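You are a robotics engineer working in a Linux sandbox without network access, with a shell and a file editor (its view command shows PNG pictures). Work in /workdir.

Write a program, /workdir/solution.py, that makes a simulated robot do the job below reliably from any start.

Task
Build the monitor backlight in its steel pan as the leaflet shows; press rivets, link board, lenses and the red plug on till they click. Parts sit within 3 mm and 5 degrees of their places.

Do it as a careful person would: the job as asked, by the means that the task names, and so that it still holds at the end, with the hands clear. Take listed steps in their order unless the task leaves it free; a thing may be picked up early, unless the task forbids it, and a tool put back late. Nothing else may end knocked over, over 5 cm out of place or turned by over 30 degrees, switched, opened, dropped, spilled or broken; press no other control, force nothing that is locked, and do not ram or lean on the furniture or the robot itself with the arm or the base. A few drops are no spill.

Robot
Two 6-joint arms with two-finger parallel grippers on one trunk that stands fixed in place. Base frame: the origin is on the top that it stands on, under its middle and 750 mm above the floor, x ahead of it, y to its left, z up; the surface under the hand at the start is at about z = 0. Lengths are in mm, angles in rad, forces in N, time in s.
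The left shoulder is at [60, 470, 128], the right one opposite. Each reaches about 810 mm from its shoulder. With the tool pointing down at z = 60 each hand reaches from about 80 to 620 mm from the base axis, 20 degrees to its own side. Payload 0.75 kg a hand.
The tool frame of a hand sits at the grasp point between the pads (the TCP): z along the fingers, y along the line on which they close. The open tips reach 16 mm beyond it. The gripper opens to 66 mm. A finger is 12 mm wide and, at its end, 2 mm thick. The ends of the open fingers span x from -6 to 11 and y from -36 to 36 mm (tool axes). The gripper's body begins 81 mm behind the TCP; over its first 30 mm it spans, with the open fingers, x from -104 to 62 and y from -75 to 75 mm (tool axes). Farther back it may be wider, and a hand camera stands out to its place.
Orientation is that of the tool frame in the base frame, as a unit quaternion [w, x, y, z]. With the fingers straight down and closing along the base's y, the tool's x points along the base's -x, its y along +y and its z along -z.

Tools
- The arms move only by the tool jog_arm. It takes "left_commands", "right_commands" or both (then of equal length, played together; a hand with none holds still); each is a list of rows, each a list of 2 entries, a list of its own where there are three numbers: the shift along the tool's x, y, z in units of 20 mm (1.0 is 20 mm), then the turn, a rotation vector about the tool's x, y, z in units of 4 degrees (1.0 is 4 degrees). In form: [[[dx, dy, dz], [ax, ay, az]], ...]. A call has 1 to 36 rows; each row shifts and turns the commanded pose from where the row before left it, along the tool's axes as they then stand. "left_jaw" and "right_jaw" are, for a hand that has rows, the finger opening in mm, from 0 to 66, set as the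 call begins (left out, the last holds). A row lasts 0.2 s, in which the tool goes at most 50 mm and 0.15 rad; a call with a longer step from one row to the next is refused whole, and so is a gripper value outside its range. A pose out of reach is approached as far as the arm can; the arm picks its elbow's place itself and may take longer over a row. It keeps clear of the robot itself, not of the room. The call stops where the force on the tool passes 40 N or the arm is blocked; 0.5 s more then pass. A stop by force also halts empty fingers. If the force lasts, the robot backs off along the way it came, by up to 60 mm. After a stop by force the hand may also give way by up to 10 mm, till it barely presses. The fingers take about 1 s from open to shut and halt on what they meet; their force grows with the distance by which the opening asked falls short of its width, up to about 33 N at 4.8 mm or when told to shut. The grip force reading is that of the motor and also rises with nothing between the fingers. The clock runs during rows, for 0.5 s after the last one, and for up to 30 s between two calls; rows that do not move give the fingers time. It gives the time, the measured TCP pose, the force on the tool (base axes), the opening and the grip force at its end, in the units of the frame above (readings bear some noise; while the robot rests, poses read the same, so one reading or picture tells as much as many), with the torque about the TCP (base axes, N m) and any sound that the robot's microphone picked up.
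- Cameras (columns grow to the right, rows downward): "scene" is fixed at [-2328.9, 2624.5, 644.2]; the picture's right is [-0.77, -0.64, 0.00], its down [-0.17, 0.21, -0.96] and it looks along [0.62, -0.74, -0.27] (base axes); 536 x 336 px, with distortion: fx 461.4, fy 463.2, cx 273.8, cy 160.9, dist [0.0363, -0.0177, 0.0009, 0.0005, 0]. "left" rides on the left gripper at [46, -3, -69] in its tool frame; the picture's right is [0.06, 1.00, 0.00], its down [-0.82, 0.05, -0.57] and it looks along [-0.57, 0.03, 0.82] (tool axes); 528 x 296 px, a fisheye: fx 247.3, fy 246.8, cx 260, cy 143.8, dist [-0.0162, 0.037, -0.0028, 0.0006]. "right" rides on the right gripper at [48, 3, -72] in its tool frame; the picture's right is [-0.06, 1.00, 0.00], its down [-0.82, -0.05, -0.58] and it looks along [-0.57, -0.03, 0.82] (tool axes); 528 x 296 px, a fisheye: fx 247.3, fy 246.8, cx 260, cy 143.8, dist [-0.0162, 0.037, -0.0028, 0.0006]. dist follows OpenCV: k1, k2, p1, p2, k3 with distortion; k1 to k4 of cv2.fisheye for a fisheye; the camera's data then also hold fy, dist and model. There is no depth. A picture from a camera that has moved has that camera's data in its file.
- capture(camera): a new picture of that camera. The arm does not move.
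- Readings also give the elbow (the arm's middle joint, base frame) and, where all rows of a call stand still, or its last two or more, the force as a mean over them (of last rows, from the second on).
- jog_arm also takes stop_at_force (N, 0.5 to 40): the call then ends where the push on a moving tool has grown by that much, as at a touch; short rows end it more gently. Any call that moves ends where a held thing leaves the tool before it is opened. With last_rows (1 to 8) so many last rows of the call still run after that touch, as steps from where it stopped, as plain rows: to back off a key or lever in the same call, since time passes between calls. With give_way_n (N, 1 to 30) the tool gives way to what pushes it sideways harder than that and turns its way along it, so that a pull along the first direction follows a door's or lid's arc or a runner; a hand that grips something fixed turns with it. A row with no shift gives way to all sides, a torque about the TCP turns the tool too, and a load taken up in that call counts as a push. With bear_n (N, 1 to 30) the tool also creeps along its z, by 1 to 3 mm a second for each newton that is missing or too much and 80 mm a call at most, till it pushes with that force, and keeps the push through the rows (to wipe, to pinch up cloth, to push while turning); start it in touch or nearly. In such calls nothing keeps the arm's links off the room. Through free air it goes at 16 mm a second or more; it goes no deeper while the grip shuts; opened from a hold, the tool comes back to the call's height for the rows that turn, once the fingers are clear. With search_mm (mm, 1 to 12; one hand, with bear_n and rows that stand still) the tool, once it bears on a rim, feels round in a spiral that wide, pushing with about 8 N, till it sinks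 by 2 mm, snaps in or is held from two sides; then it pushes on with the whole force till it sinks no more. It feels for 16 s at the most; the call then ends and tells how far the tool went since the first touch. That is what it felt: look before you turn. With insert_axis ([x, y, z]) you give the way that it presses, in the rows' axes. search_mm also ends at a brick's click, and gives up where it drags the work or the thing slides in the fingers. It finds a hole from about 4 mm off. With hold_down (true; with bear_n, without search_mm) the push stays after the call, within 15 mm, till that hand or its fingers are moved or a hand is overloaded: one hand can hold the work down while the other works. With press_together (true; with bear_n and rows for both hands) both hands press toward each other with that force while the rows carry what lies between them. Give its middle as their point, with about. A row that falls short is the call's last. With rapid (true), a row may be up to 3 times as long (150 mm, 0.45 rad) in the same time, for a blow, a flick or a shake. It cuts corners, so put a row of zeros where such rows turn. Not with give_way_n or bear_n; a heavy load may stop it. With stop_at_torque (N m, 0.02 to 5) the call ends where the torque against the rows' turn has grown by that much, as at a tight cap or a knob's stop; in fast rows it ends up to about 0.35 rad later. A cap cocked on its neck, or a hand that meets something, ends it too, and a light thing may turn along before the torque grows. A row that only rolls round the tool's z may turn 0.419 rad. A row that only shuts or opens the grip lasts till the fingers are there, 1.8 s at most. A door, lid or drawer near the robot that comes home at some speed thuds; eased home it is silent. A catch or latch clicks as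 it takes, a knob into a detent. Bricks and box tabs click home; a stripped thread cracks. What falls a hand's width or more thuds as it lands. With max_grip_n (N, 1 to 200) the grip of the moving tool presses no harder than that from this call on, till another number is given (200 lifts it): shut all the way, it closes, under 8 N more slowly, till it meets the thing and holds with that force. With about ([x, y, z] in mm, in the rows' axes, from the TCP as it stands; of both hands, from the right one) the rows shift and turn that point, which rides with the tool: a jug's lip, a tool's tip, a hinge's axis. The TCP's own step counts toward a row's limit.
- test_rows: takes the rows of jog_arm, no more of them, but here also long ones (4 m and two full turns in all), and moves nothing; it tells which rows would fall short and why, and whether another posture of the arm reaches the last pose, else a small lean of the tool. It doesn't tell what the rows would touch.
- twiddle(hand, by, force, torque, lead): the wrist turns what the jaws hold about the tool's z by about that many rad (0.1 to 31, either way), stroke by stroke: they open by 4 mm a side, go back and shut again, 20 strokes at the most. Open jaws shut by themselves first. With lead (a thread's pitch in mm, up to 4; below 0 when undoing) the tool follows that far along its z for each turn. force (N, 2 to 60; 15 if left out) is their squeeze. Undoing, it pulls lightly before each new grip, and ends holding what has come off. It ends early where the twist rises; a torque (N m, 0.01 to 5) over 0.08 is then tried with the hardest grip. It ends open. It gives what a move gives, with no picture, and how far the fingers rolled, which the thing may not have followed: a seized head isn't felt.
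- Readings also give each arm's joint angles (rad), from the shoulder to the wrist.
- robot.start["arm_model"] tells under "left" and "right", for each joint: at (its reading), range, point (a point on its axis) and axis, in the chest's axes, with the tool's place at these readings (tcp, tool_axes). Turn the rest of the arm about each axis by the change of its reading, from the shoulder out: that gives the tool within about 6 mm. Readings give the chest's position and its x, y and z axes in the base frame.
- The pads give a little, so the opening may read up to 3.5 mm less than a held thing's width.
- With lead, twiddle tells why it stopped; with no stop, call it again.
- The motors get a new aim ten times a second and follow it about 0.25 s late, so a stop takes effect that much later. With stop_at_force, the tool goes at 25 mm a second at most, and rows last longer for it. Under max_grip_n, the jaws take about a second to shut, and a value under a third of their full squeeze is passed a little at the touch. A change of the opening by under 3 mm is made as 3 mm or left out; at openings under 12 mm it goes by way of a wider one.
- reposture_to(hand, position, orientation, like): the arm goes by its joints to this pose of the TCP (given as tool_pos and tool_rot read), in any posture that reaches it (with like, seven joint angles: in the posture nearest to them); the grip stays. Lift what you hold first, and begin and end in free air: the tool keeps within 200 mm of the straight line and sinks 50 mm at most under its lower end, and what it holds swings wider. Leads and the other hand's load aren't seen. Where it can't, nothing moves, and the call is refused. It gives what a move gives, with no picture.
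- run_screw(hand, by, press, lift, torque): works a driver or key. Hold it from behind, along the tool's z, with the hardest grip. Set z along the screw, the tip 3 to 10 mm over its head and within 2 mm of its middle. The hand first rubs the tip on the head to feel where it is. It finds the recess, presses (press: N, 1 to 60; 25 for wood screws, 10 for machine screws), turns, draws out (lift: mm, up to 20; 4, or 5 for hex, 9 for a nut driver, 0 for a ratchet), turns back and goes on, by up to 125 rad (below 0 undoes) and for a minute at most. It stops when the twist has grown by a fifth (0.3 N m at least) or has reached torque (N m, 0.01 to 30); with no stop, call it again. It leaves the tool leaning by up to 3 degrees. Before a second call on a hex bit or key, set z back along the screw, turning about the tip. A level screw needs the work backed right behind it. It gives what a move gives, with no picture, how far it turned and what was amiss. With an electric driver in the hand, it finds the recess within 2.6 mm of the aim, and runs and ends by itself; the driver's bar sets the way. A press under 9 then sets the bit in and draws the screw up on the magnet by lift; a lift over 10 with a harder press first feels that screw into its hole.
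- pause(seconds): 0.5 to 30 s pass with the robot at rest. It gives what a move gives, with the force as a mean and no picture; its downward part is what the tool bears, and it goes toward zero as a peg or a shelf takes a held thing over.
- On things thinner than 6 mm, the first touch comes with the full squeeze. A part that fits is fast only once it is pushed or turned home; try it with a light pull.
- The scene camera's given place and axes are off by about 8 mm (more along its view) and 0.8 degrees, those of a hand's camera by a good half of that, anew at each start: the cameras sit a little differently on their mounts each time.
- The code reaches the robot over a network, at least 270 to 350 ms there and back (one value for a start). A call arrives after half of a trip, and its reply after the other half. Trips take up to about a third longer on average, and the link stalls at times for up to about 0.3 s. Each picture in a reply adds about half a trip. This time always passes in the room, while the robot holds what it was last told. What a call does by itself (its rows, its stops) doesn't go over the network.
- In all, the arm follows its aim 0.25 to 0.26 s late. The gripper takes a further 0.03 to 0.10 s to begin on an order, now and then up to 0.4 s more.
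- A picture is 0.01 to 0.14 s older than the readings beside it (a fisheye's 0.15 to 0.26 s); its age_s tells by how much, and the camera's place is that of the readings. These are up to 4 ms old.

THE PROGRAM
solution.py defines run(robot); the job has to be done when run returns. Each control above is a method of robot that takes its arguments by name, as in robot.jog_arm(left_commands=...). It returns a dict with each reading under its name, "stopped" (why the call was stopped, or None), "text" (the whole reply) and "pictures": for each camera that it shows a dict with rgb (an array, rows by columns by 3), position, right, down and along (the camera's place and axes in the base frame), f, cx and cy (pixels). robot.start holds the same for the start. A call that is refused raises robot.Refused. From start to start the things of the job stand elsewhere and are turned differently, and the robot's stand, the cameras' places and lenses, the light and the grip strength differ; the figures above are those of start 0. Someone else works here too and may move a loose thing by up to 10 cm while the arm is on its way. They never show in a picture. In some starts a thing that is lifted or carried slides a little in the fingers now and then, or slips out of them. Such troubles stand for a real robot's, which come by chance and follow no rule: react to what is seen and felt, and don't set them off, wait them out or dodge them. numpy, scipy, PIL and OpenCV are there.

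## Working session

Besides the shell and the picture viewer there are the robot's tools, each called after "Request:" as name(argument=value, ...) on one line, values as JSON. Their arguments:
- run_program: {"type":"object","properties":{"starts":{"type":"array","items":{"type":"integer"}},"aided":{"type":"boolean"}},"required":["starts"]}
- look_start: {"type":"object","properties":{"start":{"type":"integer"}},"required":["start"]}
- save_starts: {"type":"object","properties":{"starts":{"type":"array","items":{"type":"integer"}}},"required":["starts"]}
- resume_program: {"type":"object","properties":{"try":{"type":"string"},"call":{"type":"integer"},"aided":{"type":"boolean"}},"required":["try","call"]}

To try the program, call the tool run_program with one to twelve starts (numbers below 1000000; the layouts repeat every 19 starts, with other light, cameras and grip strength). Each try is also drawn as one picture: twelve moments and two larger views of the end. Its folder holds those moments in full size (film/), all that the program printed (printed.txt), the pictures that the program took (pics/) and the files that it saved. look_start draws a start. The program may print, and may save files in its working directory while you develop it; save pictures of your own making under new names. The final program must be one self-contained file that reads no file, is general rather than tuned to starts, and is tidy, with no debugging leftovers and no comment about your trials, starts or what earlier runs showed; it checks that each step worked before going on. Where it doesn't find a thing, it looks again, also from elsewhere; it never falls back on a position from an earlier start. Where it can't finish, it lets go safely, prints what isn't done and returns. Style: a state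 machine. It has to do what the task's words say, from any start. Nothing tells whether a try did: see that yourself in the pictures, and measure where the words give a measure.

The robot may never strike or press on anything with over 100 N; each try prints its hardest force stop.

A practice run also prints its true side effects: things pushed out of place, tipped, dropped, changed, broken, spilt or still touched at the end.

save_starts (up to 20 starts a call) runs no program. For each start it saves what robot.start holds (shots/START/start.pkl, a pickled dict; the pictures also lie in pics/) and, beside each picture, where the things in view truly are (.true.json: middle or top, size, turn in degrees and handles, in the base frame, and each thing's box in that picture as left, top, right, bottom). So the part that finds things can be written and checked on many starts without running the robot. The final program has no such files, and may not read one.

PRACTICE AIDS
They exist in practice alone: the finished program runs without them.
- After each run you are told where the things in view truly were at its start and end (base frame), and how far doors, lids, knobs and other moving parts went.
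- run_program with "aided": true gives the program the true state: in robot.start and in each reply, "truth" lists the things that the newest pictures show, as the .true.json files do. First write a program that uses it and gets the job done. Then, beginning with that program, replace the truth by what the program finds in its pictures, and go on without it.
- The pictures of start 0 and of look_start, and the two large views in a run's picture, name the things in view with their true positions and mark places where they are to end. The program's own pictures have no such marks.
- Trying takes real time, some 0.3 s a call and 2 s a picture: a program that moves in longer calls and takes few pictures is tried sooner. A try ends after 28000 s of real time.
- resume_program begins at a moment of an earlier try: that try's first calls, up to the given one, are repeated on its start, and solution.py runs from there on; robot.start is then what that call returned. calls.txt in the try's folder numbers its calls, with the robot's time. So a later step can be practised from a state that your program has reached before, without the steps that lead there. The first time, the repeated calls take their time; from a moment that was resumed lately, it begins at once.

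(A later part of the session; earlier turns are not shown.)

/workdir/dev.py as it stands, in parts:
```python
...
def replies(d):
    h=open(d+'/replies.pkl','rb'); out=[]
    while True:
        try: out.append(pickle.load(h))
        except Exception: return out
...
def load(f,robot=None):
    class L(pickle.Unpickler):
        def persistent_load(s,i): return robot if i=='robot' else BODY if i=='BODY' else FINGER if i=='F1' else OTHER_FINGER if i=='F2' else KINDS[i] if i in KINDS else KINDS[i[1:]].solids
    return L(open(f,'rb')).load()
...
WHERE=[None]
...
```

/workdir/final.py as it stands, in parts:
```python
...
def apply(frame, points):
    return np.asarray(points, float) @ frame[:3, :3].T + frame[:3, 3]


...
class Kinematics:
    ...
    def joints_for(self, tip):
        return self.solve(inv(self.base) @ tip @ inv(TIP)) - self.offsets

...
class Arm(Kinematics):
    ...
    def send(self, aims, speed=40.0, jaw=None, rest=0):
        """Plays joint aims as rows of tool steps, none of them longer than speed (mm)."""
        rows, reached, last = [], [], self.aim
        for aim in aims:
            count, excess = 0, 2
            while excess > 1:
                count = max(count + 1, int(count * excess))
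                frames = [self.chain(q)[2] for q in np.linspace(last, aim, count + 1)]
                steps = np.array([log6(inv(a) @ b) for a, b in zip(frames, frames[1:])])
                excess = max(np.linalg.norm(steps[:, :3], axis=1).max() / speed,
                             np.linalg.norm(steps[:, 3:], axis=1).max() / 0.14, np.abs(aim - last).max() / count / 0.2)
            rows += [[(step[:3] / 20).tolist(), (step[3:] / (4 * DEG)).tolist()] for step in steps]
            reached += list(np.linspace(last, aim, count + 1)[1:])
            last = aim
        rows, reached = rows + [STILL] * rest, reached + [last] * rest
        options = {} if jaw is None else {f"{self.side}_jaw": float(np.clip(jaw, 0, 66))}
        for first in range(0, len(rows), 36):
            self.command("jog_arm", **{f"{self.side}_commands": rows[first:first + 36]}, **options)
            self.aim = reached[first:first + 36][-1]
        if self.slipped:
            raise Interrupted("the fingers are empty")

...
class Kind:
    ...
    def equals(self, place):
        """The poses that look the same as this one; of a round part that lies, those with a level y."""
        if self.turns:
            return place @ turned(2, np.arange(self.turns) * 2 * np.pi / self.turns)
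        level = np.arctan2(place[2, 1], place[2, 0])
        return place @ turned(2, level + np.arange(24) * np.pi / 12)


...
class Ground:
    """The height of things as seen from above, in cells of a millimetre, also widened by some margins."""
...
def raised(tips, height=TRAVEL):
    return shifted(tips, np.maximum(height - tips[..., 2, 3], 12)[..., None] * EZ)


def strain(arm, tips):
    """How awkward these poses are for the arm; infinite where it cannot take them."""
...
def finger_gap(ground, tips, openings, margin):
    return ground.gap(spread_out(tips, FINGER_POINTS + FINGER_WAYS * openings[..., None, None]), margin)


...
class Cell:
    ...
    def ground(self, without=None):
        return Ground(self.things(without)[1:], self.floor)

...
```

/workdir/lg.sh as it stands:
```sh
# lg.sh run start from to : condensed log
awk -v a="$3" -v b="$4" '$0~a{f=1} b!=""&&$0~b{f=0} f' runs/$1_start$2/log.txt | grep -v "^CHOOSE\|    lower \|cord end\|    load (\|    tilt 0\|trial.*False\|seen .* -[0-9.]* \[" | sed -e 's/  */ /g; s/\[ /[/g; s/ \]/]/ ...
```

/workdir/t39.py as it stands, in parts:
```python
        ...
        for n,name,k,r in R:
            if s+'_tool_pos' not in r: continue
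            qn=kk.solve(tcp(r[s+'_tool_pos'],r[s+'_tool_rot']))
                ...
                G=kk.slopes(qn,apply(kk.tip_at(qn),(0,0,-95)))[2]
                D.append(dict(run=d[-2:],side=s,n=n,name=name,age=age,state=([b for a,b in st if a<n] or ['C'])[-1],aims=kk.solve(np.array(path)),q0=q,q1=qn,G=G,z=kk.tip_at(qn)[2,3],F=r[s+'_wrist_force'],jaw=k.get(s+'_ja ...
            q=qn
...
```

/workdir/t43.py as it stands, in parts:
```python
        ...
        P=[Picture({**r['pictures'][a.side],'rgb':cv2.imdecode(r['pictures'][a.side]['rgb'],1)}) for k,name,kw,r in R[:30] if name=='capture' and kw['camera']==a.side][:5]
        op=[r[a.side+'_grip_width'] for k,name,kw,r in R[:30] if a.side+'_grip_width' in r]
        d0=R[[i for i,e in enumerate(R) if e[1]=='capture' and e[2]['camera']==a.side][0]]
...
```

```bash
cd /workdir; python3 t36.py 031 rivet 260
```

```text
100 138 l-42,50 h0 -0.9,0.8,-2 off0.6 T-0.4,-0.1,0.8/2/2 |0.3,0.6,5.3 >5.2 |0.1,-0.3,3.2 PU off1.3~~~~ off3.9~~~~ off-0.1 >2.8 >2.6 off-4.2~~~ off-0.7~ off-0.1 >0.2 >-0.0
100 205 r0,0 h0 0.1,0.2,-5 off-0.3 T0.1,-0.6,0.6/5/0 |-0.1,0.6,6.3 >6.3 |0.3,0.9,6.5 >6.5 |-0.6,-0.2,6.5 >6.3 |-0.9,-0.6,6.5 >6.5 |0.4,2.0,6.4 >6.4 |0.7,-0.4,6.4 >6.3 |-0.1,-2.2,2.6 PU off-0.4 >0.8 >0.7 PR >2.3 >0.8!
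100 334 r-55,40 h0 -0.7,1.0,0 off0.6 T0.4,0.6,2.8/1/4 |-0.8,0.0,0.9 PU >-1.2 PR >2.7 >0.7!
101 129 r40,-50 h0 -0.7,1.3,-1 off0.5 T1.6,-2.0,0.8/1/1 |-2.0,0.5,1.8 PU >0.5 >0.4 PR >2.4 >0.6!
101 180 r-42,50 h0 -0.8,0.4,-3 off0.0 T-0.8,0.1,1.3/2/1 |-0.1,-0.7,1.3 PU >-1.2!
102 139 l-41,50 h0 -0.3,1.5,-5 off0.0 T-0.7,-0.2,0.9/4/1 |-0.5,-0.5,2.2 PU off0.0 >-0.5 >-1.1!
102 221 r40,-50 h0 0.1,0.1,-4 off-0.5 T-2.0,1.3,0.3/4/1 |-0.3,-0.0,6.8 >6.7 |1.3,-0.4,6.6 >6.6 |-1.1,0.7,7.0 >6.9 |0.1,1.1,6.4 >6.3 |0.1,-0.9,3.7 PU off-0.8~~~ off-0.8~~ off-0.5 >3.6 >1.5 PR >2.6 >0.1!
103 132 r-53,40 h0 -1.0,1.9,-4 off0.2 T0.1,0.1,2.3/3/3 |0.2,-0.3,3.3 PU off0.7~~~~ off0.6 >1.6 >1.4 PR >4.1
103 214 r43,-50 h2 -1.0,-1.3,-3 off0.9 T0.5,-0.8,-1.5/4/2 |-0.3,-0.0,3.9 PU off-4.3~~~ off-3.8~~~ off-3.5~~~~ >-1.0
103 269 r-1,0 h0 -0.8,-0.1,-3 off-7.1 T-0.5,-0.1,-1.0/3/2
103 408 r-54,40 h0 -2.0,1.1,-4 off0.6 T-0.6,0.7,2.3/3/1 |-0.3,0.1,1.8 PU >-2.5!
103 446 r41,-50 h0 -0.4,-0.0,-3 off-0.4 T-1.0,0.3,-0.6/4/1 |-0.5,-0.6,3.7 PU off-0.6~~~ off-0.5 >0.4!
104 148 r-52,40 h0 -0.5,1.3,-4 off0.5 T0.0,-0.1,1.5/4/3 |-0.1,-0.2,3.5 PU off5.0~~~~ off4.7~~~ off4.3~~~~ >1.6 >1.5
104 222 r43,-50 h0 -0.6,0.6,-2 off4.1 T-1.1,0.5,0.4/2/2 |-0.5,0.1,3.6 PU off3.2~~~~ off1.9~~~~ off1.3~~~~ >3.5 >3.4 off1.0~~ off0.8~~~~ off0.0 >-1.4
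104 285 r-4,-10 h0 0.2,0.0,-11 off2.1 T-0.2,-0.4,-0.3/11/6 |-0.4,-0.8,3.6 PU off7.3~~~~ off6.3~~~~ off6.0~~ >-0.8 >-0.9
104 346 r-6,-10 h5 1.7,0.6,-13 off10.3 T0.4,-0.3,-1.8/13/2
104 468 r43,-50 h0 -0.5,0.9,-0 off-0.8 T-0.5,0.7,0.3/1/1 |0.1,0.3,3.5 PU off-0.9~~~~ off-0.5 >5.8 >5.7 off-0.4~~~~ off-0.5~~~ off-0.7~~~~ >5.9 >5.7 off-0.7~~~~ off-0.8~~~~ off-0.6~~ >6.1 >5.8
104 521 r43,-50 h0 -0.1,0.5,-0 off-0.6 T-1.2,0.4,0.5/1/1 |0.1,0.1,5.8 >5.5 |-0.5,0.7,5.8 >5.7 |1.3,-0.0,5.6 >3.0 PU off-1.0~~~~ >-0.2 >-1.1! PR >4.2
104 740 r-53,40 h0 -2.1,0.8,-3 off3.9 T-0.8,-0.0,1.0/2/1 |-0.4,-0.0,2.9 PU off3.4~~~ off5.8~~~~ off6.1~~~~ >-3.7
104 796 r-9,-10 h0 0.3,0.9,-7 off5.9 T-0.8,-0.3,-0.4/7/1 |-0.4,0.4,3.5 PU off8.0~~~~ off12.7~~~~ off12.3 >-1.8
104 952 r42,-50 h0 1.4,1.0,2 off7.3 T0.4,-0.2,-0.5/2/0
106 130 r-53,40 h0 -0.5,0.3,2 off-0.8 T0.5,-0.1,-2.3/3/6 |0.1,0.2,4.8 PU off-0.6 >2.1!
106 194 l-44,50 h0 -1.3,0.5,-5 off0.2 T1.0,0.2,-0.4/5/3 |0.1,-0.5,6.4 >6.4 |-0.4,-0.4,3.7 PU off1.2~~~ off0.5 >0.7 >-0.1!
107 132 r42,-50 h0 -0.1,0.5,-1 off-0.8 T-0.9,0.5,0.5/1/2 |-0.2,-1.1,3.1 PU off-1.0~~~~ off-0.6 >3.7 >3.7 off-1.3~~~~ off-0.8~~~~ off-0.2 >0.6 >-0.3!
107 181 r42,-50 h0 0.1,-0.1,-2 off-0.3 T-1.1,-0.2,-1.2/2/1 |-0.7,0.9,2.0 PU off-1.7~~ off-1.1~~~~ off2.6~~ >-0.2!
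95 152 r0,0 h0 0.1,-0.7,-3 off0.0 T0.4,-0.1,0.1/3/0 |0.6,1.1,6.7 >2.9 PU off0.1 >1.2 >0.5!
95 218 r-51,40 h0 -0.8,0.5,-3 off0.0 T-0.0,0.6,1.1/2/1 |0.3,0.7,4.1 PU off0.6 >0.3 >0.1 PR >2.0 >0.5!
96 213 r38,-50 h0 0.2,0.5,-3 off0.6 T0.6,-1.0,-0.2/4/4 |-1.1,-0.1,7.0 >7.0 |0.7,-0.2,7.2 >7.3 |0.3,0.7,6.8 >6.9 |-1.8,1.1,3.2 PU off0.3 >0.8!
96 318 r43,-50 h0 -0.7,1.3,-2 off0.3 T-1.1,1.1,0.0/3/2 |0.0,-0.6,5.1 >0.7 PU >-0.2!
97 139 r-43,50 h0 -0.4,1.1,-3 off0.6 T0.1,-0.0,1.3/3/2 |-0.4,0.3,3.0 PU off0.6 >-0.5 >-0.9 PR >2.2 >0.8!
97 221 r43,-50 h0 -0.3,0.3,-3 off1.4 T-1.2,0.0,-0.2/4/2 |-0.9,-0.4,2.3 PU off1.1~~~ off0.3 >1.0 >-0.2!
98 165 r42,-50 h0 0.1,0.5,-6 off-0.9 T0.7,-0.1,-0.6/6/2 |-0.3,-0.5,3.0 PU off-0.2 >0.2!
98 233 l42,-50 h0 -0.3,0.2,-4 off-0.7 T0.1,0.3,0.2/5/2 |1.2,-1.7,6.9 >6.9 |0.4,-0.5,2.8 PU off-0.2 >1.6 >0.5!
99 157 r37,-50 h0 0.3,0.8,5 off0.5 T-0.7,0.1,-0.3/4/4 |-0.3,0.2,3.2 PU off0.4 >0.1 >-0.9!
99 212 r-53,40 h0 -0.3,0.2,0 off-0.1 T-0.6,-2.4,0.1/1/3 |1.2,0.3,5.8 >5.7 |0.2,1.4,5.4 >0.2 PU >-1.1!
```

```bash
cd /workdir; W=330 bash lg.sh 031 104 "CHECK rivet n=559" "" | head -9; echo; W=300 bash lg.sh 031 107 "INSPECT link" "INSPECT lens" | (head -5; echo ...; tail -14); grep -n "pop" -B6 -A3 runs/031_start107/log.txt | cut -c1-150 | head -20
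```

```text
CHECK rivet n=559 | confirm 0.53 68 1.08 [1.41 -0.19 0.12] | belief [33.5 -88. 19.5] tilt 1 truth [-0.5 -0. 1.5] 0
PRESS rivet n=560 | poke [-0.54 1.1 4.2]
INSPECT rivet n=580 | seen rivet [33.18 -87.96 27.76] 2.16 [0. 0.07 -1.] | seen rivet [33.11 -87.78 27.75] 2.18 [0.03 0.03 -1.] | belief [33.1 -87.8 27.8] tilt 178 truth [-0.1 -0.2 -6.8] 0
GRASP rivet n=586 | plan right False 7.53 [-51, 40] 24.6 [-60.5 -209.13 12.78] | confirm 0.62 94 0.96 [0.07 -0.12 -0.11] | at [-0.18 0.38 0.62] | grip 10.4 11.6
LAY rivet n=597 | [call 598] stopped in row 12 (right hand): the held thing left the tool; the commanded pose is now the measured one {'stopped in row 12 (right hand)': 'the held thing left the tool; the commanded pose is now the measured one'} |Lay was interrupted: stopped in row 12 (right hand): the held thing left the tool; t
RECOVER rivet n=598
INSPECT rivet n=601 | belief [6.1 -133.6 15.4] tilt 112 truth [131.9 59.6 -2.4] 91
SURVEY n=607 | seen rivet [172.6 -258.86 6.69] 2.13 [-0.52 0.85 -0.11] | seen rivet [137.85 -73.61 13.15] 1.31 [1. -0.01 -0.04] | parts link(-58,-352) plug(108,30) lens(65,-277) lens(106,-106) lens(144,-134) lens(138,-226) lens(25,-225) lens(65,-318) rive(93,-67) rive(173,-259)


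INSPECT link board n=214 | seen link board [-18.48 -362.71 7.38] 0.84 [-0.73 -0.6 -0.32] | belief [-18.5 -362.7 7.4] tilt 108 truth [0.5 0.7 0.6] 109
GRASP link board n=220
INSPECT link board n=220 | seen link board [-18.6 -362.72 7.58] 0.82 [-0.73 -0.6 -0.31] | belief [-18.6 -362.7 7.6] tilt 108 truth [0.6 0.7 0.4] 109
GRASP link board n=226
...

376-    lower [-0.6   0.51  4.83] [5.38 8.32 6.39 2.31 2.54 5.68]
377-    tap [0. 0.] [-0.6   0.51  4.53] [-0.78  0.62  1.76]
378-PUSH lens n=428 t=931.4
379-    push 16 [-0.47  0.3   0.78] False
380-   [call 430]  {'heard': 'snap'}
381-    push 23 [-0.27 -0.04  0.35] True
382:   [call 431]  {'heard': 'pop'}
383-CHECK lens n=433 t=939.5
384-    confirm 0.75 63 1.12 [-0.71  0.24  1.38]
385-    belief [33.1 45.9 24.5] tilt 0 truth [-0.1  0.1  0.5] 0 cpu 0.2
```

```bash
cd /workdir; cat > t82.py <<'E'
from dev import *
d=f'/workdir/runs/{sys.argv[1]}_start{sys.argv[2]}'; a,b=int(sys.argv[3]),int(sys.argv[4])
for n,name,k,r in replies(d):
    if a<=n<=b:
        side='left' if 'left_commands' in k or k.get('hand')=='left' else 'right'
        rows=np.array(k.get(side+'_commands',[[[0,0,0],[0,0,0]]]),float)
        print(n,name,side,len(rows),'sum',(rows[:,0].sum(0)*20).round(1),k.get(side+'_jaw'),'pos',r.get(side+'_tool_pos'),'F',r.get(side+'_wrist_force'),'w',r.get(side+'_grip_width'),r.get('heard') or '')
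E
python3 t82.py 031 107 425 433; python3 t82.py 031 104 553 559; python3 t82.py 031 107 455 464
```

```text
425 jog_arm right 2 sum [ -8.2 -13.   -8.8] None pos [374.9, 74.9, 44.4] F [-5.1, -7.9, 0.5] w 15.9 
426 reposture_to right 1 sum [0. 0. 0.] None pos [375.7, 74.2, 44.2] F [-2.9, -4.3, -0.3] w 15.9 
427 jog_arm right 5 sum [ 9.2 12.6 11.5] None pos [369.2, 78.0, 35.1] F [0.2, -0.5, 1.6] w 15.9 
428 jog_arm right 2 sum [ 2.3 -0.7  4.8] None pos [369.1, 78.1, 32.4] F [-0.1, 0.0, 3.7] w 15.9 
429 jog_arm right 3 sum [21.5 -4.8 19.5] None pos [369.4, 77.8, 31.4] F [-0.6, -0.6, 14.2] w 15.9 
430 jog_arm right 2 sum [12.2 -1.5 12.9] None pos [369.6, 77.5, 31.0] F [3.7, 6.8, 20.1] w 15.9 snap
431 jog_arm right 6 sum [-38.    3.1 -39.9] None pos [369.1, 78.0, 31.2] F [-2.6, -3.1, 1.7] w 15.9 pop
432 jog_arm right 3 sum [0. 0. 0.] 29.8 pos [369.6, 78.7, 32.9] F [2.8, 3.6, 1.2] w 29.9 
433 jog_arm right 3 sum [-17.9   3.2 -32.9] None pos [366.6, 77.2, 51.9] F [0.7, 0.8, -3.3] w 29.9 
553 jog_arm right 3 sum [-3.1 -2.3 -3.5] None pos [401.3, -46.7, 30.0] F [4.4, 9.8, 0.0] w 10.5 
554 jog_arm right 2 sum [-1.6  0.3 -2.6] None pos [401.2, -46.9, 30.1] F [2.6, 1.7, -2.2] w 10.5 
555 jog_arm right 4 sum [27.1 -7.9 25.1] None pos [401.2, -46.2, 28.5] F [0.7, -2.8, 14.2] w 10.5 
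556 jog_arm right 2 sum [12.  -2.7  8.2] None pos [401.3, -45.9, 27.8] F [3.0, 1.0, 22.3] w 10.5 snap
557 jog_arm right 5 sum [-35.   10.9 -24. ] None pos [402.0, -46.1, 29.2] F [0.2, 3.8, 2.8] w 10.5 pop
558 jog_arm right 3 sum [0. 0. 0.] 24.6 pos [401.6, -45.6, 30.1] F [0.8, 0.5, 1.0] w 24.4 
559 jog_arm right 3 sum [-24.8   1.  -26.3] None pos [401.4, -46.5, 50.9] F [1.6, 1.1, -2.5] w 24.4 
455 jog_arm right 11 sum [33.9 -5.9  7.7] 66.0 pos [326.1, -152.6, 64.3] F [3.4, 5.0, -0.5] w 65.9 
456 capture right 1 sum [0. 0. 0.] None pos None F None w None 
457 jog_arm right 11 sum [-13.2  -6.2  21.7] 39.8 pos [344.3, -148.1, 55.4] F [-0.6, 1.4, 2.8] w 39.9 
458 jog_arm right 2 sum [-6.2 -6.7 -0.4] None pos [348.4, -151.4, 52.0] F [-3.5, -4.0, 0.7] w 39.9 
459 reposture_to right 1 sum [0. 0. 0.] None pos [348.7, -151.2, 52.1] F [-3.2, -2.6, -0.1] w 39.9 
460 jog_arm right 4 sum [8.8 8.5 9.6] None pos [346.3, -148.7, 45.0] F [1.4, 1.0, 2.4] w 39.9 
461 capture right 1 sum [0. 0. 0.] None pos None F None w None 
462 jog_arm right 2 sum [-0.6 -8.3  2.7] 29.8 pos [348.6, -149.8, 41.9] F [-0.1, 0.7, 1.0] w 29.9 
463 reposture_to right 1 sum [0. 0. 0.] None pos [348.2, -150.3, 41.6] F [2.2, 0.1, 1.8] w 29.9 
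464 jog_arm right 3 sum [4.1 6.6 6.5] None pos [345.8, -149.9, 34.9] F [1.5, -0.4, 2.8] w 29.9 
```

```bash
cd /workdir; cat t71.py; for s in 95 96 98 99 103 104; do W=200 bash lg.sh 031 $s "INSPECT light" "INSPECT rivet" | grep -B1 "^GRASP light bar n=[0-9]*$" | cut -c1-200 | head -4; done; W=400 bash lg.sh 031 96 "INSPECT light" "INSPECT rivet" | sed -n 9,14p
```

```text
from dev import *
f=sys.argv[1]
WHERE[0]=os.path.dirname(f); job,st=load(f,None); c=job.cell; p=job.part; g=c.ground(p); own=Ground([p.thing],g)
for arm in c.arms:
    o=Options(arm,p.kind,p.place,g,own=own,cord=job.cord)
    for i in np.argsort(o.costs+p.kind.costs)[:6]:
        w=p.kind.widths[i]; t=o.tips[i]
        print(arm.side,i,w,round(o.costs[i],2),round(p.kind.costs[i],2),t[:3,3],t[:3,2],t[:3,1],finger_gap(g,t,np.array(w),1),[finger_gap(own,t,np.array(w+s),1).round(1) for s in (13,9,6)])
INSPECT light bar n=46 | seen light bar [-2.01 185.08 15.15] 1.72 [0.01 0.01 -1.] | seen light bar [0. 185. 19.7] 1.64 [-0. 0.03 1.] | belief [-2. 185.1 15.1] tilt 179 truth [2. -0.1 3.9] 0
GRASP light bar n=50
INSPECT light bar n=106 | seen light bar [-5.67 235.14 13.05] 1.62 [0.01 -0.02 -1.] | belief [-5.7 235.1 13.] tilt 179 truth [-0.3 0.9 6.] 0
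GRASP light bar n=110
INSPECT light bar n=110 | seen light bar [-5.93 235.69 13.98] 1.61 [0. 0.03 -1.] | seen light bar [-6.01 235.68 13.99] 1.61 [0. 0.03 -1.] | belief [-6. 235.7 14.] tilt 178 truth [0. 0.3 5.] 0
GRASP light bar n=114
INSPECT light bar n=109 | seen light bar [-1.7 249.69 16.03] 1.73 [0. -0.18 -0.98] | seen light bar [-2.5 250.22 15.67] 1.73 [0.01 -0.03 -1.] | belief [-2.5 250.2 15.7] tilt 178 truth [2.5 -0.2 3.3] 0
GRASP light bar n=113
INSPECT light bar n=46 | seen light bar [-2.74 184.9 14.92] 1.71 [0.02 -0.04 -1.] | belief [-2.7 184.9 14.9] tilt 178 truth [2.7 0.1 4.1] 0
GRASP light bar n=50
--
INSPECT light bar n=86 | seen light bar [-0.06 185.02 19.71] 1.66 [-0. 0.03 1.] | seen light bar [-2.31 184.92 14.98] 1.69 [0.01 -0.04 -1.] | belief [-2.3 184.9 15.] tilt 177 truth [2.3 0.1 4.] 0
INSPECT light bar n=77 | seen light bar [-2.03 250.38 16.38] 1.74 [0. 0.03 -1.] | seen light bar [-2.27 250.15 16.15] 1.77 [0. -0.04 -1.] | belief [-2.3 250.2 16.2] tilt 178 truth [2.3 -0.2 2.8] 0
GRASP light bar n=81
INSPECT light bar n=46 | seen light bar [-1.36 184.78 14.75] 1.71 [0.01 -0.06 -1.] | seen light bar [-2.11 185.12 15.49] 1.68 [0. 0.02 -1.] | belief [-1.4 184.8 14.8] tilt 177 truth [1.4 0.2 4.2] 0
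GRASP light bar n=50
--
INSPECT light bar n=83 | seen light bar [-0.03 184.99 19.79] 1.65 [-0. 0.01 1.] | seen light bar [-1.22 184.83 14.73] 1.68 [0. -0.05 -1.] | belief [-1.2 184.8 14.7] tilt 177 truth [1.2 0.2 4.3] 0
INSPECT light bar n=86 | seen light bar [-0.02 250.09 19.74] 1.57 [-0. 0. 1.] | seen light bar [-0.01 250.05 19.78] 1.62 [-0. -0.03 1.] | belief [-0. 250. 19.8] tilt 2 truth [0. -0. -0.8] 0
GRASP light bar n=90 | plan left True 0.19 [0, 0] 31.4 [-33.97 -0.01 15.05] | confirm 0.91 264 0.7 [0.02 0.03 -0.26] | at [-1.01 0.39 0.53] | grip 16.7 18.4
ALIGN light bar n=100 | [call 101] stopped in row 7 (left hand): the held thing left the tool; the commanded pose is now the measured one {'stopped in row 7 (left hand)': 'the held thing left the tool; the commanded pose is now the measured one'} |Align was interrupted: stopped in row 7 (left hand): the held thing left the tool; the commanded pose is now the measured one
RECOVER light bar n=101
INSPECT light bar n=102 | seen light bar [-5.81 235.68 13.93] 1.68 [-0. 0.01 -1.] | belief [-5.8 235.7 13.9] tilt 179 truth [-0.2 0.3 5.1] 0
INSPECT light bar n=106 | seen light bar [-5.67 235.14 13.05] 1.62 [0.01 -0.02 -1.] | belief [-5.7 235.1 13.] tilt 179 truth [-0.3 0.9 6.] 0
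```

```bash
cd /workdir; python3 t71.py runs/031_start107/ck220_GRASP.pkl | cut -c1-200; grep -n "plan" runs/031_start107/log.txt | sed -n 5,7p; cat src/c_shapes.py | sed -n 1,102p
```

```text
left 0 10.8 inf 0.55 [ -22.21 -365.38    5.85] [ 0.97 -0.03  0.24] [-0.25 -0.2   0.95] -31.323563732154824 [np.float64(-37.5), np.float64(-35.6), np.float64(-34.2)]
left 1 10.8 inf 0.5 [ -21.25 -365.33    6.11] [0.95 0.14 0.28] [-0.25 -0.2   0.95] -31.43947292271512 [np.float64(-37.6), np.float64(-35.7), np.float64(-34.3)]
left 2 10.8 inf 0.48 [ -21.17 -364.16    6.38] [0.9 0.3 0.3] [-0.25 -0.2   0.95] -31.12298761738633 [np.float64(-37.3), np.float64(-35.4), np.float64(-34.0)]
left 3 10.8 inf 0.42 [ -20.06 -364.47    6.6 ] [0.83 0.46 0.31] [-0.25 -0.2   0.95] -30.42733825506832 [np.float64(-36.6), np.float64(-34.7), np.float64(-33.3)]
left 4 10.8 inf 0.34 [ -19.53 -363.58    6.92] [0.73 0.6  0.32] [-0.25 -0.2   0.95] -29.312299539572045 [np.float64(-35.5), np.float64(-33.6), np.float64(-32.2)]
left 5 10.8 inf 0.39 [ -20.5  -363.94    6.6 ] [0.61 0.73 0.31] [-0.25 -0.2   0.95] -30.12983304796074 [np.float64(-36.3), np.float64(-34.4), np.float64(-33.0)]
right 0 10.8 inf 0.55 [ -22.21 -365.38    5.85] [ 0.97 -0.03  0.24] [-0.25 -0.2   0.95] -31.323563732154824 [np.float64(-37.5), np.float64(-35.6), np.float64(-34.2)]
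right 1 10.8 inf 0.5 [ -21.25 -365.33    6.11] [0.95 0.14 0.28] [-0.25 -0.2   0.95] -31.43947292271512 [np.float64(-37.6), np.float64(-35.7), np.float64(-34.3)]
right 2 10.8 inf 0.48 [ -21.17 -364.16    6.38] [0.9 0.3 0.3] [-0.25 -0.2   0.95] -31.12298761738633 [np.float64(-37.3), np.float64(-35.4), np.float64(-34.0)]
right 3 10.8 inf 0.42 [ -20.06 -364.47    6.6 ] [0.83 0.46 0.31] [-0.25 -0.2   0.95] -30.42733825506832 [np.float64(-36.6), np.float64(-34.7), np.float64(-33.3)]
right 4 10.8 inf 0.34 [ -19.53 -363.58    6.92] [0.73 0.6  0.32] [-0.25 -0.2   0.95] -29.312299539572045 [np.float64(-35.5), np.float64(-33.6), np.float64(-32.2)]
right 5 10.8 inf 0.39 [ -20.5  -363.94    6.6 ] [0.61 0.73 0.31] [-0.25 -0.2   0.95] -30.12983304796074 [np.float64(-36.3), np.float64(-34.4), np.float64(-33.0)]
307:    plan right False 12.92 [-18, 27] 27.2 [ -58.74 -280.     14.27]
323:    plan right True 2.25 [-37, 30] 31.2 [ 1.51 92.69 25.44]
355:    plan right True 0.84 [-31, -30] 29.8 [32.94 46.29 18.31]
from b_vision import *
# ---------------------------------------------------------------- shapes (mm)
# The kit's frame has its origin on the table under the pan's middle, x away from the robot, y to its left.

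BOARD_TOP, BOARD_X, BOARD_Y = 7.0, 160.0, 320.0
RIB_X, RIB_TOP, BAR_LEVEL = 34.0, 13.8, 15.0
PIN_Y, BOSS_Y, BLADE_Y = 70.0, -88.0, 92.0
LED_YS = (46.0, -6.0, -58.0)
REST_YS, REST_TOP = (185.0, 250.0), 15.0
RIVET_HOLDERS, PLUG_HOLDER, HOLDER_TOP = ((-20.0, -250.0), (-20.0, -200.0)), (122.1, 0.0), 15.7


def kit_shape():
    """What is fixed: table, board, the pan's jig and the holders."""
    top = BOARD_TOP
    solids = [box((-330, 600), (-600, 700), (-5, 0), "table", False),
              box((-BOARD_X, BOARD_X), (-BOARD_Y, BOARD_Y), (0, top), "board"),
              peg(140, -300, 6, top - 0.1, top + 0.2, "line"),
              box((113.1, 131.1), (-12.8, 12.8), (top, HOLDER_TOP), "pink"),
              box((119.4, 124.8), (-6.5, 6.5), (HOLDER_TOP - 0.1, HOLDER_TOP + 0.02), "hole")]
    for x, y in RIVET_HOLDERS:
        solids += [box((x - 8.8, x + 8.8), (y - 8.8, y + 8.8), (top, HOLDER_TOP), "pink"),
                   box((x - 2.4, x + 2.4), (y - 2.4, y + 2.4), (HOLDER_TOP - 0.1, HOLDER_TOP + 0.02), "hole")]
    for s in (-1, 1):
        solids += [box((s * 68.9, s * 80.7), (-91.9, 91.9), (top, 15.6), "cream"),
                   box((-50.9, 50.9), (s * 115.9, s * 127.6), (top, 15.6), "cream"),
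                   box((s * 152.5, s * 153.4), (-312, 312), (top - 0.1, top + 0.02), "line"),
                   box((-152, 152), (s * 312.5, s * 313.4), (top - 0.1, top + 0.02), "line")]
        solids += [box((s * 46, s * 54), (y - 15, y + 15), (top, REST_TOP), "pink") for y in REST_YS]
    return solids


def pan_shape():
    """The pan, which has a millimetre of play in its jig."""
    top, floor, rim = BOARD_TOP, 10.5, 18.3
    solids = [box((-67, 67), (-114, 114), (top, floor), "steel", False),
              peg(0, BLADE_Y, 3.9, floor, 18.2, "cream"), peg(0, BLADE_Y, 1.6, 18.2, 23.8, "cream"),
              box((-5.65, 5.65), (-90, -50), (floor - 0.1, floor + 0.02), "white"),
              box((54.2, 65.6), (59.3, 80.6), (floor, 25.6), "black")]
    for s in (-1, 1):
        for heights, tracked in (((floor, rim), True), ((top, floor), False)):
            solids += [box((s * 65.85, s * 68), (-115, 115), heights, "steel", tracked),
                       box((-68, 68), (s * 112.85, s * 115), heights, "steel", tracked)]
        x = s * RIB_X
        solids += [box((x - 5.5, x + 5.5), (-83, 99.4), (floor, RIB_TOP), "steel"),
                   peg(x, BOSS_Y, 5.5, floor, RIB_TOP, "steel"),
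                   peg(x, BOSS_Y, 1.9, RIB_TOP - 0.1, RIB_TOP + 0.02, "hole"),
                   peg(x, PIN_Y, 1.7, RIB_TOP, 21.3, "steel")]
    return solids


def bar_shape():
    """Origin under its middle, y toward the brass blade."""
    solids = [box((-9.2, 9.2), (-100, 100), (0, 3), "white"),
              box((-2.9, 2.9), (BLADE_Y - 1.1, BLADE_Y + 1.1), (3, 8.5), "brass")]
    solids += [peg(0, y, 2.1, 2.9, 3.02, "hole") for y in (PIN_Y, BOSS_Y)]
    for y in LED_YS:
        solids += [peg(0, y, 3.85, 3, 5.1, "white"), box((-1.6, 1.6), (y - 1.6, y + 1.6), (6, 6.12), "yellow")]
    return solids


def rivet_shape():
    """Origin under the head, z up through it."""
    return [peg(0, 0, 5.8, 0, 9, "black"), lathe(0, 0, [(1.6, -7), (2.2, -6), (2.2, 0)], "black")]


def link_shape():
    """Origin under the middle of the green board, x along it, z toward the plug's socket."""
    solids = [box((-44, 44), (-8, 8), (0, 1.9), "green"), box((-9.1, 9.1), (-5.4, 5.4), (1.9, 9.8), "cream"),
              box((-6.5, 6.5), (-2.7, 2.7), (9.7, 9.82), "hole"), peg(0, 0, 4.7, -6.9, 0, "cream")]
    return solids + [box((x - 6.1, x + 6.1), (-4.5, 4.5), (-7, 0), "cream") for x in (-RIB_X, RIB_X)]


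def lens_shape():
    """Origin in the middle of its flat side, which has the hole; z toward the dome."""
    return [lathe(0, 0, [(8.4, 0), (8.4, 7.3), (7.9, 8.0), (6.5, 9.0), (3.5, 10)], "lens"),
            peg(0, 0, 4.15, -0.02, 0.1, "lens")]


def plug_shape():
    """Origin where the nose leaves the body, z away from the nose, x toward the cord."""
    return [box((-8.9, 8.9), (-5.5, 5.5), (0, 12.7), "red"), box((-6.1, 6.1), (-2.1, 2.1), (-6.8, 0), "cream")]


def finger_shape():
    """The finger on the +y side, shut. Origin between the fingers' ends, axes those of the tool."""
    def block(profile, ys):
        return [(x, y, z) for x, z in profile for y in ys]
    waist = block(((12.8, -40), (-19.2, -40)), (3.93, 19.4))
    return [Solid(block(((4.95, 0), (-4.95, 0)), (-0.05, 1.6)) + waist, "finger"),
            Solid(waist + block(((19, -56), (-31, -71)), (5, 24)), "finger", False),
            Solid(block(((18, -54), (24, -58), (26, -64), (24, -72), (16, -100), (-30, -100), (-31, -71)), (5, 27)),
                  "finger", False),
            Solid(block(((14, -73), (-28, -73), (14, -110), (-28, -110)), (7, 42)), "finger", False)]


KIT, FINGER = kit_shape(), finger_shape()
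OTHER_FINGER = [Solid(s.points * [1, -1, 1], "finger", s.tracked) for s in FINGER]


def fingers(opening):
    return [(FINGER, pose((0, opening / 2, 0))), (OTHER_FINGER, pose((0, -opening / 2, 0)))]
```

```bash
cd /workdir; cat > t83.py <<'E'
from dev import *
f=sys.argv[1]
WHERE[0]=os.path.dirname(f); job,st=load(f,None); c=job.cell; p=job.part; g=c.ground(p); own=Ground([p.thing],g); k=p.kind
print(p.place)
arm=c.arms[1]; tips=k.equals(p.place)[:,None]@k.grasps
for e in range(len(tips)):
  for i,t in enumerate(tips[e]):
    if t[2,2]<-0.3:
        w=k.widths[i]; q=arm.joints_for(t)
        print(e,i,w,'lean %.0f roll %.0f'%(np.arctan2(t[2,0],-t[2,2])/DEG,np.arcsin(t[2,1])/DEG),'strain %.1f %.1f'%(strain(arm,t[None])[0],strain(arm,raised(t[None]))[0]),'body %.0f'%g.gap(apply(t,BODY_POINTS),8),'z %.1f'%t[2,3],'fing %.1f'%finger_gap(g,t,np.array(w),1),'%.1f'%finger_gap(own,t,np.array(w+6),1),q)
E
python3 t83.py runs/031_start107/ck220_GRASP.pkl | cut -c1-150
```

```text
[[   0.64   -0.25   -0.73  -17.45]
 [  -0.77   -0.2    -0.6  -361.86]
 [   0.      0.95   -0.32    7.83]
 [   0.      0.      0.      1.  ]]
0 22 18.2 lean -68 roll -0 strain inf inf body -123 z 3.6 fing -1.1 -10.2 [0.19 0.4  2.97 2.72 1.44 3.02]
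0 23 18.2 lean -58 roll -0 strain inf 1.0 body -85 z 0.7 fing -3.5 -13.1 [ 0.25  0.13  2.94  2.74  1.   -3.12]
0 24 18.2 lean -48 roll -0 strain 1.3 1.5 body -43 z 4.1 fing 0.4 -7.5 [ 0.32 -0.08  2.87  2.63  0.56 -2.91]
0 25 18.2 lean -38 roll -0 strain 1.8 1.0 body 35 z 4.3 fing 1.2 -7.9 [ 0.37 -0.16  2.76  2.14  0.26 -2.36]
0 26 18.2 lean -28 roll -0 strain 1.1 0.3 body 43 z 2.7 fing 0.4 -10.2 [ 0.42 -0.15  2.65  0.66  0.25 -0.85]
0 27 18.2 lean -18 roll -0 strain 0.4 0.0 body 55 z 6.1 fing 4.5 -7.1 [ 0.46 -0.12  2.52  0.2   0.48 -0.36]
1 9 18.2 lean 18 roll 0 strain 0.8 0.3 body 54 z 2.8 fing 1.2 -10.9 [ 0.45 -0.11  2.54  0.21  0.45  2.76]
1 10 18.2 lean 28 roll 0 strain 1.4 0.6 body 14 z 2.8 fing 0.4 -10.2 [ 0.41 -0.15  2.67  0.72  0.24  2.22]
1 11 18.2 lean 38 roll 0 strain 1.6 1.1 body -15 z 4.3 fing 1.2 -7.9 [ 0.36 -0.15  2.78  2.22  0.27  0.69]
1 12 18.2 lean 48 roll 0 strain 0.8 1.3 body -45 z 4.1 fing 0.4 -7.5 [ 0.3  -0.06  2.89  2.65  0.6   0.2 ]
1 13 18.2 lean 58 roll 0 strain 0.9 0.8 body -85 z 0.7 fing -3.5 -13.1 [ 0.24  0.18  2.95  2.75  1.05 -0.01]
1 14 18.2 lean 68 roll 0 strain 0.9 inf body -123 z 3.6 fing -1.1 -10.2 [ 0.17  0.46  2.97  2.72  1.49 -0.15]
```

```bash
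cd /workdir; W=330 bash lg.sh 031 107 "INSPECT plug" "AUDIT" | sed 's/|cord end[^|]*//g' | head -16; W=330 bash lg.sh 031 106 "INSPECT plug" "AUDIT" | sed -n 5,16p;  python3 t36.py 031 plug 300
```

```text
INSPECT plug n=602 | seen plug [139.67 -13.63 12.96] 2.19 [0.26 -0.97 0.02] | seen plug [139.68 -13.51 12.92] 2.2 [0.25 -0.97 0.02] | belief [139.7 -13.5 12.9] tilt 89 truth [-0.7 -0.5 0.1] 90
GRASP plug n=608 | plan left False 11.87 [11, 10] 30.8 [110. 107.05 12.5] | confirm 0.88 102 1.85 [-0.27 -0.15 -0.07] | at [0.31 0.19 -0.64] | grip 16.9 17.8
LAY plug n=626 | laid [-0.45 0.34 0.5]
INSPECT plug n=641 | seen plug [110.62 107.5 17.79] 1.91 [-0.82 0.44 0.36] | belief [110.6 107.5 17.8] tilt 69 truth [-0.6 -0.5 -0.8] 69
GRASP plug n=647 | plan left True 8.04 [-26, 40] 30.8 [-0.15 91.67 34.91] | confirm 0.71 115 0.99 [-1.66 0.29 -0.07] | at [0.64 -0.82 -0.01] | grip 0.0 17.8
INSPECT plug n=662 | seen plug [107.57 105.68 17.66] 2.34 [-0.91 0.19 0.37] | belief [107.6 105.7 17.7] tilt 68 truth [-0.6 0.3 -0.7] 68
GRASP plug n=668 | plan left True 10.08 [15, -50] 30.8 [-0.15 91.67 34.91] | confirm 0.95 123 1.28 [0.16 -0.17 0.04] | at [-0.37 -1.18 -0.06] | grip 0.0 17.8
INSPECT plug n=683 | seen plug [105.2 99.35 17.05] 2.15 [-0.91 0.23 0.34] | belief [105.2 99.3 17.] tilt 70 truth [-0.2 -0.3 -0.] 69
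GRASP plug n=689 | plan left True 10.33 [-28, 40] 30.8 [-0.15 91.67 34.91] | confirm 0.73 114 1.24 [-0.26 0.09 0.05] | at [-0.56 -0.33 -0.09] | grip 0.0 17.8
INSPECT plug n=704 | seen plug [94.74 94.76 14.28] 2.33 [-0.93 0.37 0.01] | belief [94.7 94.8 14.3] tilt 90 truth [-0.7 0.2 -0.3] 90
GRASP plug n=710 | plan left False 10.31 [0, 0] 30.8 [117.95 40. 12.5] | confirm 0.79 104 1.54 [0.03 0.11 -0.1] | at [0.07 -0.06 -0.34] | grip 16.9 17.8
LAY plug n=727 | laid [-0.87 -0.95 0.58]
INSPECT plug n=742 | seen plug [115.34 45.05 16.27] 1.63 [-0.75 0.18 0.64] | seen plug [115.3 45.02 16.28] 1.66 [-0.75 0.18 0.64] | belief [115.3 45. 16.3] tilt 50 truth [-0.3 -0. -0.3] 52
GRASP plug n=748 | plan left True 7.55 [2, 50] 30.8 [-0.15 91.67 34.91] | confirm 0.74 87 1.21 [-0.08 -0.24 0.08] | at [-0.08 -0.54 0.88] | grip 16.8 17.8
ALIGN plug n=764 | held 0 0.74 [1.23 0.44 -0.31 -0.03 -5.74 -0.79] | bearer 0.84 178 [-0.05 -0.01 -0.02] off [-0.05 -0.01 -0.02] | tilt -6 | belief [0.2 92.7 50.9] tilt 5 truth [-0.2 0.3 -1.9] 5
INSPECT plug n=499 | seen plug [113.71 41.67 14.7] 2.25 [-0.99 -0.12 0.01] | seen plug [106.88 47.28 18.21] 0.91 [-0.04 -0.23 0.97] | belief [113.7 41.7 14.7] tilt 90 truth [-0.7 0.3 0.3] 90
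GRASP plug n=505 | plan right True 5.71 [-50, 40] 30.8 [-0.49 91.61 35.03] | confirm 0.96 101 1.22 [0.36 0.03 -0.] | at [-0.14 0.47 0.74] | grip 17.0 17.8
ALIGN plug n=518 | held 0 0.77 [0.99 0.24 -0.04 0.23 -5.55 -2.66] | bearer 0.93 135 [-0.05 -0.05 -0.03] off [-0.05 -0.05 -0.03] | belief [0.2 92.1 51.3] tilt 5 truth [-1.2 0.9 0.7] 3
FIT plug n=523 | tap [0. 0.] [0.14 0.59 10.41] [0.1 1.31 5.7]
PUSH plug n=533 | push 16 [-0.83 0.26 4.08] | push 23 [-1.27 -1.41 3.18]
CHECK plug n=538 | confirm 0.49 69 -1.56 [-0.4 -0. -1.13] | belief [-0.5 91.5 37.9] tilt 0 truth [33.5 -26.5 -9.9] 85
INSPECT plug n=539 | belief [-0.5 91.5 37.9] tilt 0 truth [34.5 -26.5 -10.9] 78
SURVEY n=547 | seen plug [34.02 65.05 27.17] 1.71 [-0.73 0.65 0.2] | parts plug(34,65)
INSPECT plug n=567 | seen plug [34.06 65.21 27.39] 1.6 [-0.72 0.67 0.21] | belief [34.1 65.2 27.4] tilt 78 truth [-0.1 -0.2 -0.4] 78
GRASP plug n=573 | plan right True 5.41 [17, -60] 30.8 [-0.55 91.52 34.95] | confirm 0.85 91 0.29 [0.12 0.01 -0.02] | at [0.57 1.04 2.14] | at [0.11 0.03 0.76] | grip 16.8 17.8
ALIGN plug n=602 | held 0 0.73 [0.47 0.22 0.94 -0.06 -1.85 -0.04] | bearer 0.82 500 [-0.06 0.09 0.02] off [-0.11 0.04 -0.01] | belief [-1.2 93.8 51.4] tilt 2 truth [0.2 -0.8 0.6] 1
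FIT plug n=608 | tap [0. 0.] [0.73 0.32 9.13] [0.93 -0.11 6.53]
100 965 r40,-50 h0 0.5,1.1,-3 T-1.0,-2.1,-2.0/4/1 |-1.1,1.0,5.2 PU >4.8 >4.5
100 985 r40,-50 h0 -0.8,-0.1,-4 T-0.1,-1.3,-0.1/4/2 |0.1,1.1,6.6 >3.0 PU >2.6 >-0.9!
101 574 l39,-50 h0 0.0,0.8,-3 T-0.1,-1.3,0.1/4/2 |-0.4,0.8,5.6 >3.5 PU >3.1 >-0.5!
102 563 r29,-60 h0 0.3,0.5,-1 T0.1,0.1,0.5/1/1 |-1.5,0.1,6.0 >4.3 PU >2.3 >-1.4!
103 755 l-50,40 h0 -0.2,0.2,-6 T0.8,0.8,-0.5/5/1 |-0.1,-0.1,6.8 >6.7 |-0.2,-1.6,6.0 >3.6 PU >3.3 >0.4!
106 518 r-50,40 h0 1.0,-0.0,-6 T-1.2,0.9,0.7/5/3 |0.1,1.3,5.7 >4.8 PU >4.1 >3.2
106 602 r17,-60 h0 0.5,0.9,-2 T0.2,-0.8,0.6/2/1 |0.9,-0.1,6.5 >2.7 PU >-0.3!
107 764 l2,50 h0 1.2,-0.3,-6 T-0.2,0.3,-1.9/5/5 |-1.2,0.1,8.0 >7.1 |-0.6,0.0,7.2 >7.1 |-0.1,-0.9,6.9 >4.5 PU >1.1!
95 749 l-41,20 h0 0.3,-0.1,-0 T-0.7,-0.8,-1.5/0/6 |-0.3,1.1,8.2 >7.8 |-1.7,-1.9,8.2 >8.0 |-1.6,-0.7,8.0 >7.9 |-0.9,-1.6,8.0 >7.9 |-0.1,-0.3,6.9 >6.8 |0.2,2.1,7.9 >7.7 |-1.2,-2.9,7.7 >7.7 |-1.4,-2.7,7.7 >7.6
95 849 l-41,20 h0 0.1,0.2,1 T0.1,-0.2,-0.5/1/1 |0.0,0.2,6.2 >6.1 |-0.6,-0.8,7.3 >6.5 |-0.6,1.1,7.5 >7.5 |-1.6,-1.7,6.8 >6.5 |-0.9,1.8,7.2 >7.2 |1.6,-2.2,7.5 >7.4 |2.0,0.0,7.7 >7.4 |-0.6,2.9,7.3 >7.2
95 923 l-41,20 h0 -0.1,0.4,1 T0.4,0.7,-0.2/1/4 |1.1,-1.0,7.3 >6.6 |1.8,-0.3,7.4 >6.8 |1.8,-1.8,6.7 >6.7 |0.1,-1.2,7.4 >6.7 |0.7,1.1,6.8 >6.8 |-0.3,2.2,6.6 >6.6 |-0.2,-1.5,5.9 >5.5 |2.9,-4.6,8.0 >6.7
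95 992 l-41,20 h0 -0.3,0.5,4 T-0.1,0.4,0.1/5/3 |0.9,-0.8,6.8 >6.1 |-1.0,0.3,5.5 >4.7 PU >4.7 >-0.2!
96 624 l-51,40 h3 -1.5,3.1,-5 T-0.1,0.1,2.4/5/0 |-1.1,-0.3,3.6 PU >3.5 >-2.4!
97 604 l-49,40 h0 0.1,-0.4,-2 T-0.5,0.7,-1.7/2/2 |-1.4,-0.9,6.5 >4.3 PU >3.9 >0.9!
98 526 r30,-60 h0 0.8,0.6,-3 T-0.3,-0.6,0.2/3/1 |-0.8,0.4,5.4 >4.7 PU >4.5 >-1.4!
99 580 l-50,40 h0 -0.2,0.6,-3 T0.1,0.5,-0.1/2/2 |-0.1,-0.8,6.6 >5.9 |-0.2,1.7,7.2 >7.1 |-1.1,-0.6,6.2 >5.3 PU >3.4 >0.3!
```

```bash
cd /workdir; for f in runs/03[01]_start*/log.txt; do awk -v s=$(echo $f | sed 's/.*start//; s/.log.txt//') '/^[A-Z]/{k=$2} k=="plug"&&/plan/{p=$2 $5 $6} k=="plug"&&/tap/{t=$0} k=="plug"&&/(push|trial).*True/{print s,p,t,$0}' $f; done | sed 's/  */ /g; s/\[ /[/g' | cut -c1-150; W=900 bash lg.sh 031 95 "ALIGN plug n=749" "ALIGN plug n=923" | cut -c1-700; grep -A9 "FIT plug" runs/031_start95/log.txt | head -12 | cut -c1-120
```

```text
86 left[-49,40] tap [-0.6 1. ] [0.57 2.33 5.01] push 23 [0.04 1.89 -0.66] True
89 left[-50,40] tap [-1. 0.4] [-0.09 1.64 4.66] push 23 [-0.36 1.39 -0.82] True
100 right[40,-50] tap [0. 0.] [0.12 -0.01 9.38] [0.05 1.12 6.6 ] push 23 [-0.52 0.18 -0.94] True
101 left[39,-50] tap [0. 0.] [-0.26 0.2 10.23] [-0.44 0.85 5.6 ] push 23 [-0.37 0.42 -0.46] True
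102 right[29,-60] tap [0. 0.] [0.47 0.11 9.4 ] [-1.47 0.15 6.03] push 23 [-0.36 -0.62 -1.35] True
103 left[-50,40] tap [0. -1.2] [0.33 -0.98 9.37] [-0.2 -1.56 5.99] push 23 [-0.75 -1.53 0.41] True
106 right[17,-60] tap [0. 0.] [0.73 0.32 9.13] [0.93 -0.11 6.53] push 16 [-0.52 -1.05 -0.35] True
107 left[2,50] tap [0. -1.4] [0.13 -1.61 9.59] [-0.08 -0.91 6.93] push 16 [0.32 -0.79 1.07] True
95 left[-41,20] tap [0. 1.4] [-0.51 1.57 9.52] [-1.01 0.27 5.51] push 23 [-1.38 -0.11 -0.23] True
96 left[-51,40] tap [0. 0.] [-0.1 -0.33 9.35] [-1.06 -0.32 3.65] push 23 [-0.65 -0.19 -2.35] True
97 left[-49,40] tap [0. 0.] [-0.62 -0.37 8.68] [-1.35 -0.92 6.49] push 23 [-0.87 -1.08 0.88] True
98 right[30,-60] tap [0. 0.] [0.19 0.24 10.2 ] [-0.82 0.43 5.37] push 23 [-0.23 -0.76 -1.44] True
99 left[-50,40] tap [-0.2 0.2] [-0.27 0.52 9.75] [-1.11 -0.63 6.21] push 23 [-0.36 -0.61 0.3 ] True

ALIGN plug n=749 | held 0 0.7 [0.31 -0.51 -0.09 0.17 -0.04 -1.62] | bearer 0.98 169 [-0.03 -0.04 -0.03] off [-0.03 -0.04 -0.03] | belief [0.7 93.8 49.5] tilt 0 truth [-0.7 -0.8 -1.5] 6
FIT plug n=755 | tap [0. 0.] [-0.64 1.18 9.33] [-0.28 1.11 8.23] | tap [0. -0.6] [-1.67 -1.91 8.36] [-1.69 -1.9 8.25] | tap [0. -0.4] [-1.57 -0.53 8.11] [-1.62 -0.7 8.01] | tap [0.2 -0.4] [-0.65 -1.33 9.64] [-0.88 -1.65 8.01] | tap [0.2 -0.2] [0.63 -0.19 9.47] [-0.09 -0.26 6.88] | tap [0.4 1.6] [0.21 2.17 8.02] [0.18 2.08 7.91] | tap [0.4 -1.6] [1.45 -1.67 10.11] [-1.2 -2.85 7.71] | tap [0.2 -1.4] [0.56 -0.79 9.76] [-1.36 -2.73 7.72]
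ALIGN plug n=849 | held 0 0.65 [0.08 -0.18 0.25 -0.12 0.87 1.16] | bearer 0.92 180 [-0.03 -0. -0.02] off [-0.06 -0.04 -0.05] | belief [-0.1 93.2 52.5] tilt 1 truth [0.1 -0.2 -0.5] 1
FIT plug n=855 | tap [0. 0.] [-0.07 0.13 8.72] [0.04 0.16 6.23] | tap [0. -1.4] [0.22 -0.82 8.36] [-0.56 -0.81 7.26] | tap [0. 1.6] [-0.26 1.03 8.22] [-0.59 1.06 7.53] | tap [0. -2.2] [-0.74 -1.86 9.43] [-1.6 -1.7 6.85] | tap [0.2 2.2] [-0.5 2.42 8.73] [-0.86 1.84 7.23] | tap [0.4 -2.2] [0.39 -2.18 9.91] [1.57 -2.18 7.49] | tap [0.8 1.6] [0.94 1.41 8.71] [2.02 0.02 7.74] | tap [0.4 2.8] [0.69 2.97 10.01] [-0.58 2.91 7.32]

FIT plug n=755 t=1366.3
    lower [0.84 1.29 6.92] [5.63 9.16 6.99 1.76 2.21 6.92]
    lower [0.   1.31 6.67] [5.66 9.14 6.96 1.77 2.22 6.91]
    lower [-0.64  1.18  7.03] [5.68 9.08 6.89 1.78 2.27 6.89]
    tap [0. 0.] [-0.64  1.18  9.33] [-0.28  1.11  8.23]
    trial [-0.26  1.03  7.85] False
    lower [-0.07 -0.99  7.67] [5.67 9.08 6.89 1.78 2.28 6.89]
    lower [-1.13 -1.18  7.62] [5.66 9.13 6.92 1.76 2.27 6.87]
    lower [-1.67 -1.31  6.06] [5.63 9.13 6.92 1.74 2.26 6.89]
    tap [ 0.  -0.6] [-1.67 -1.91  8.36] [-1.69 -1.9   8.25]
--
FIT plug n=855 t=1507.9
```

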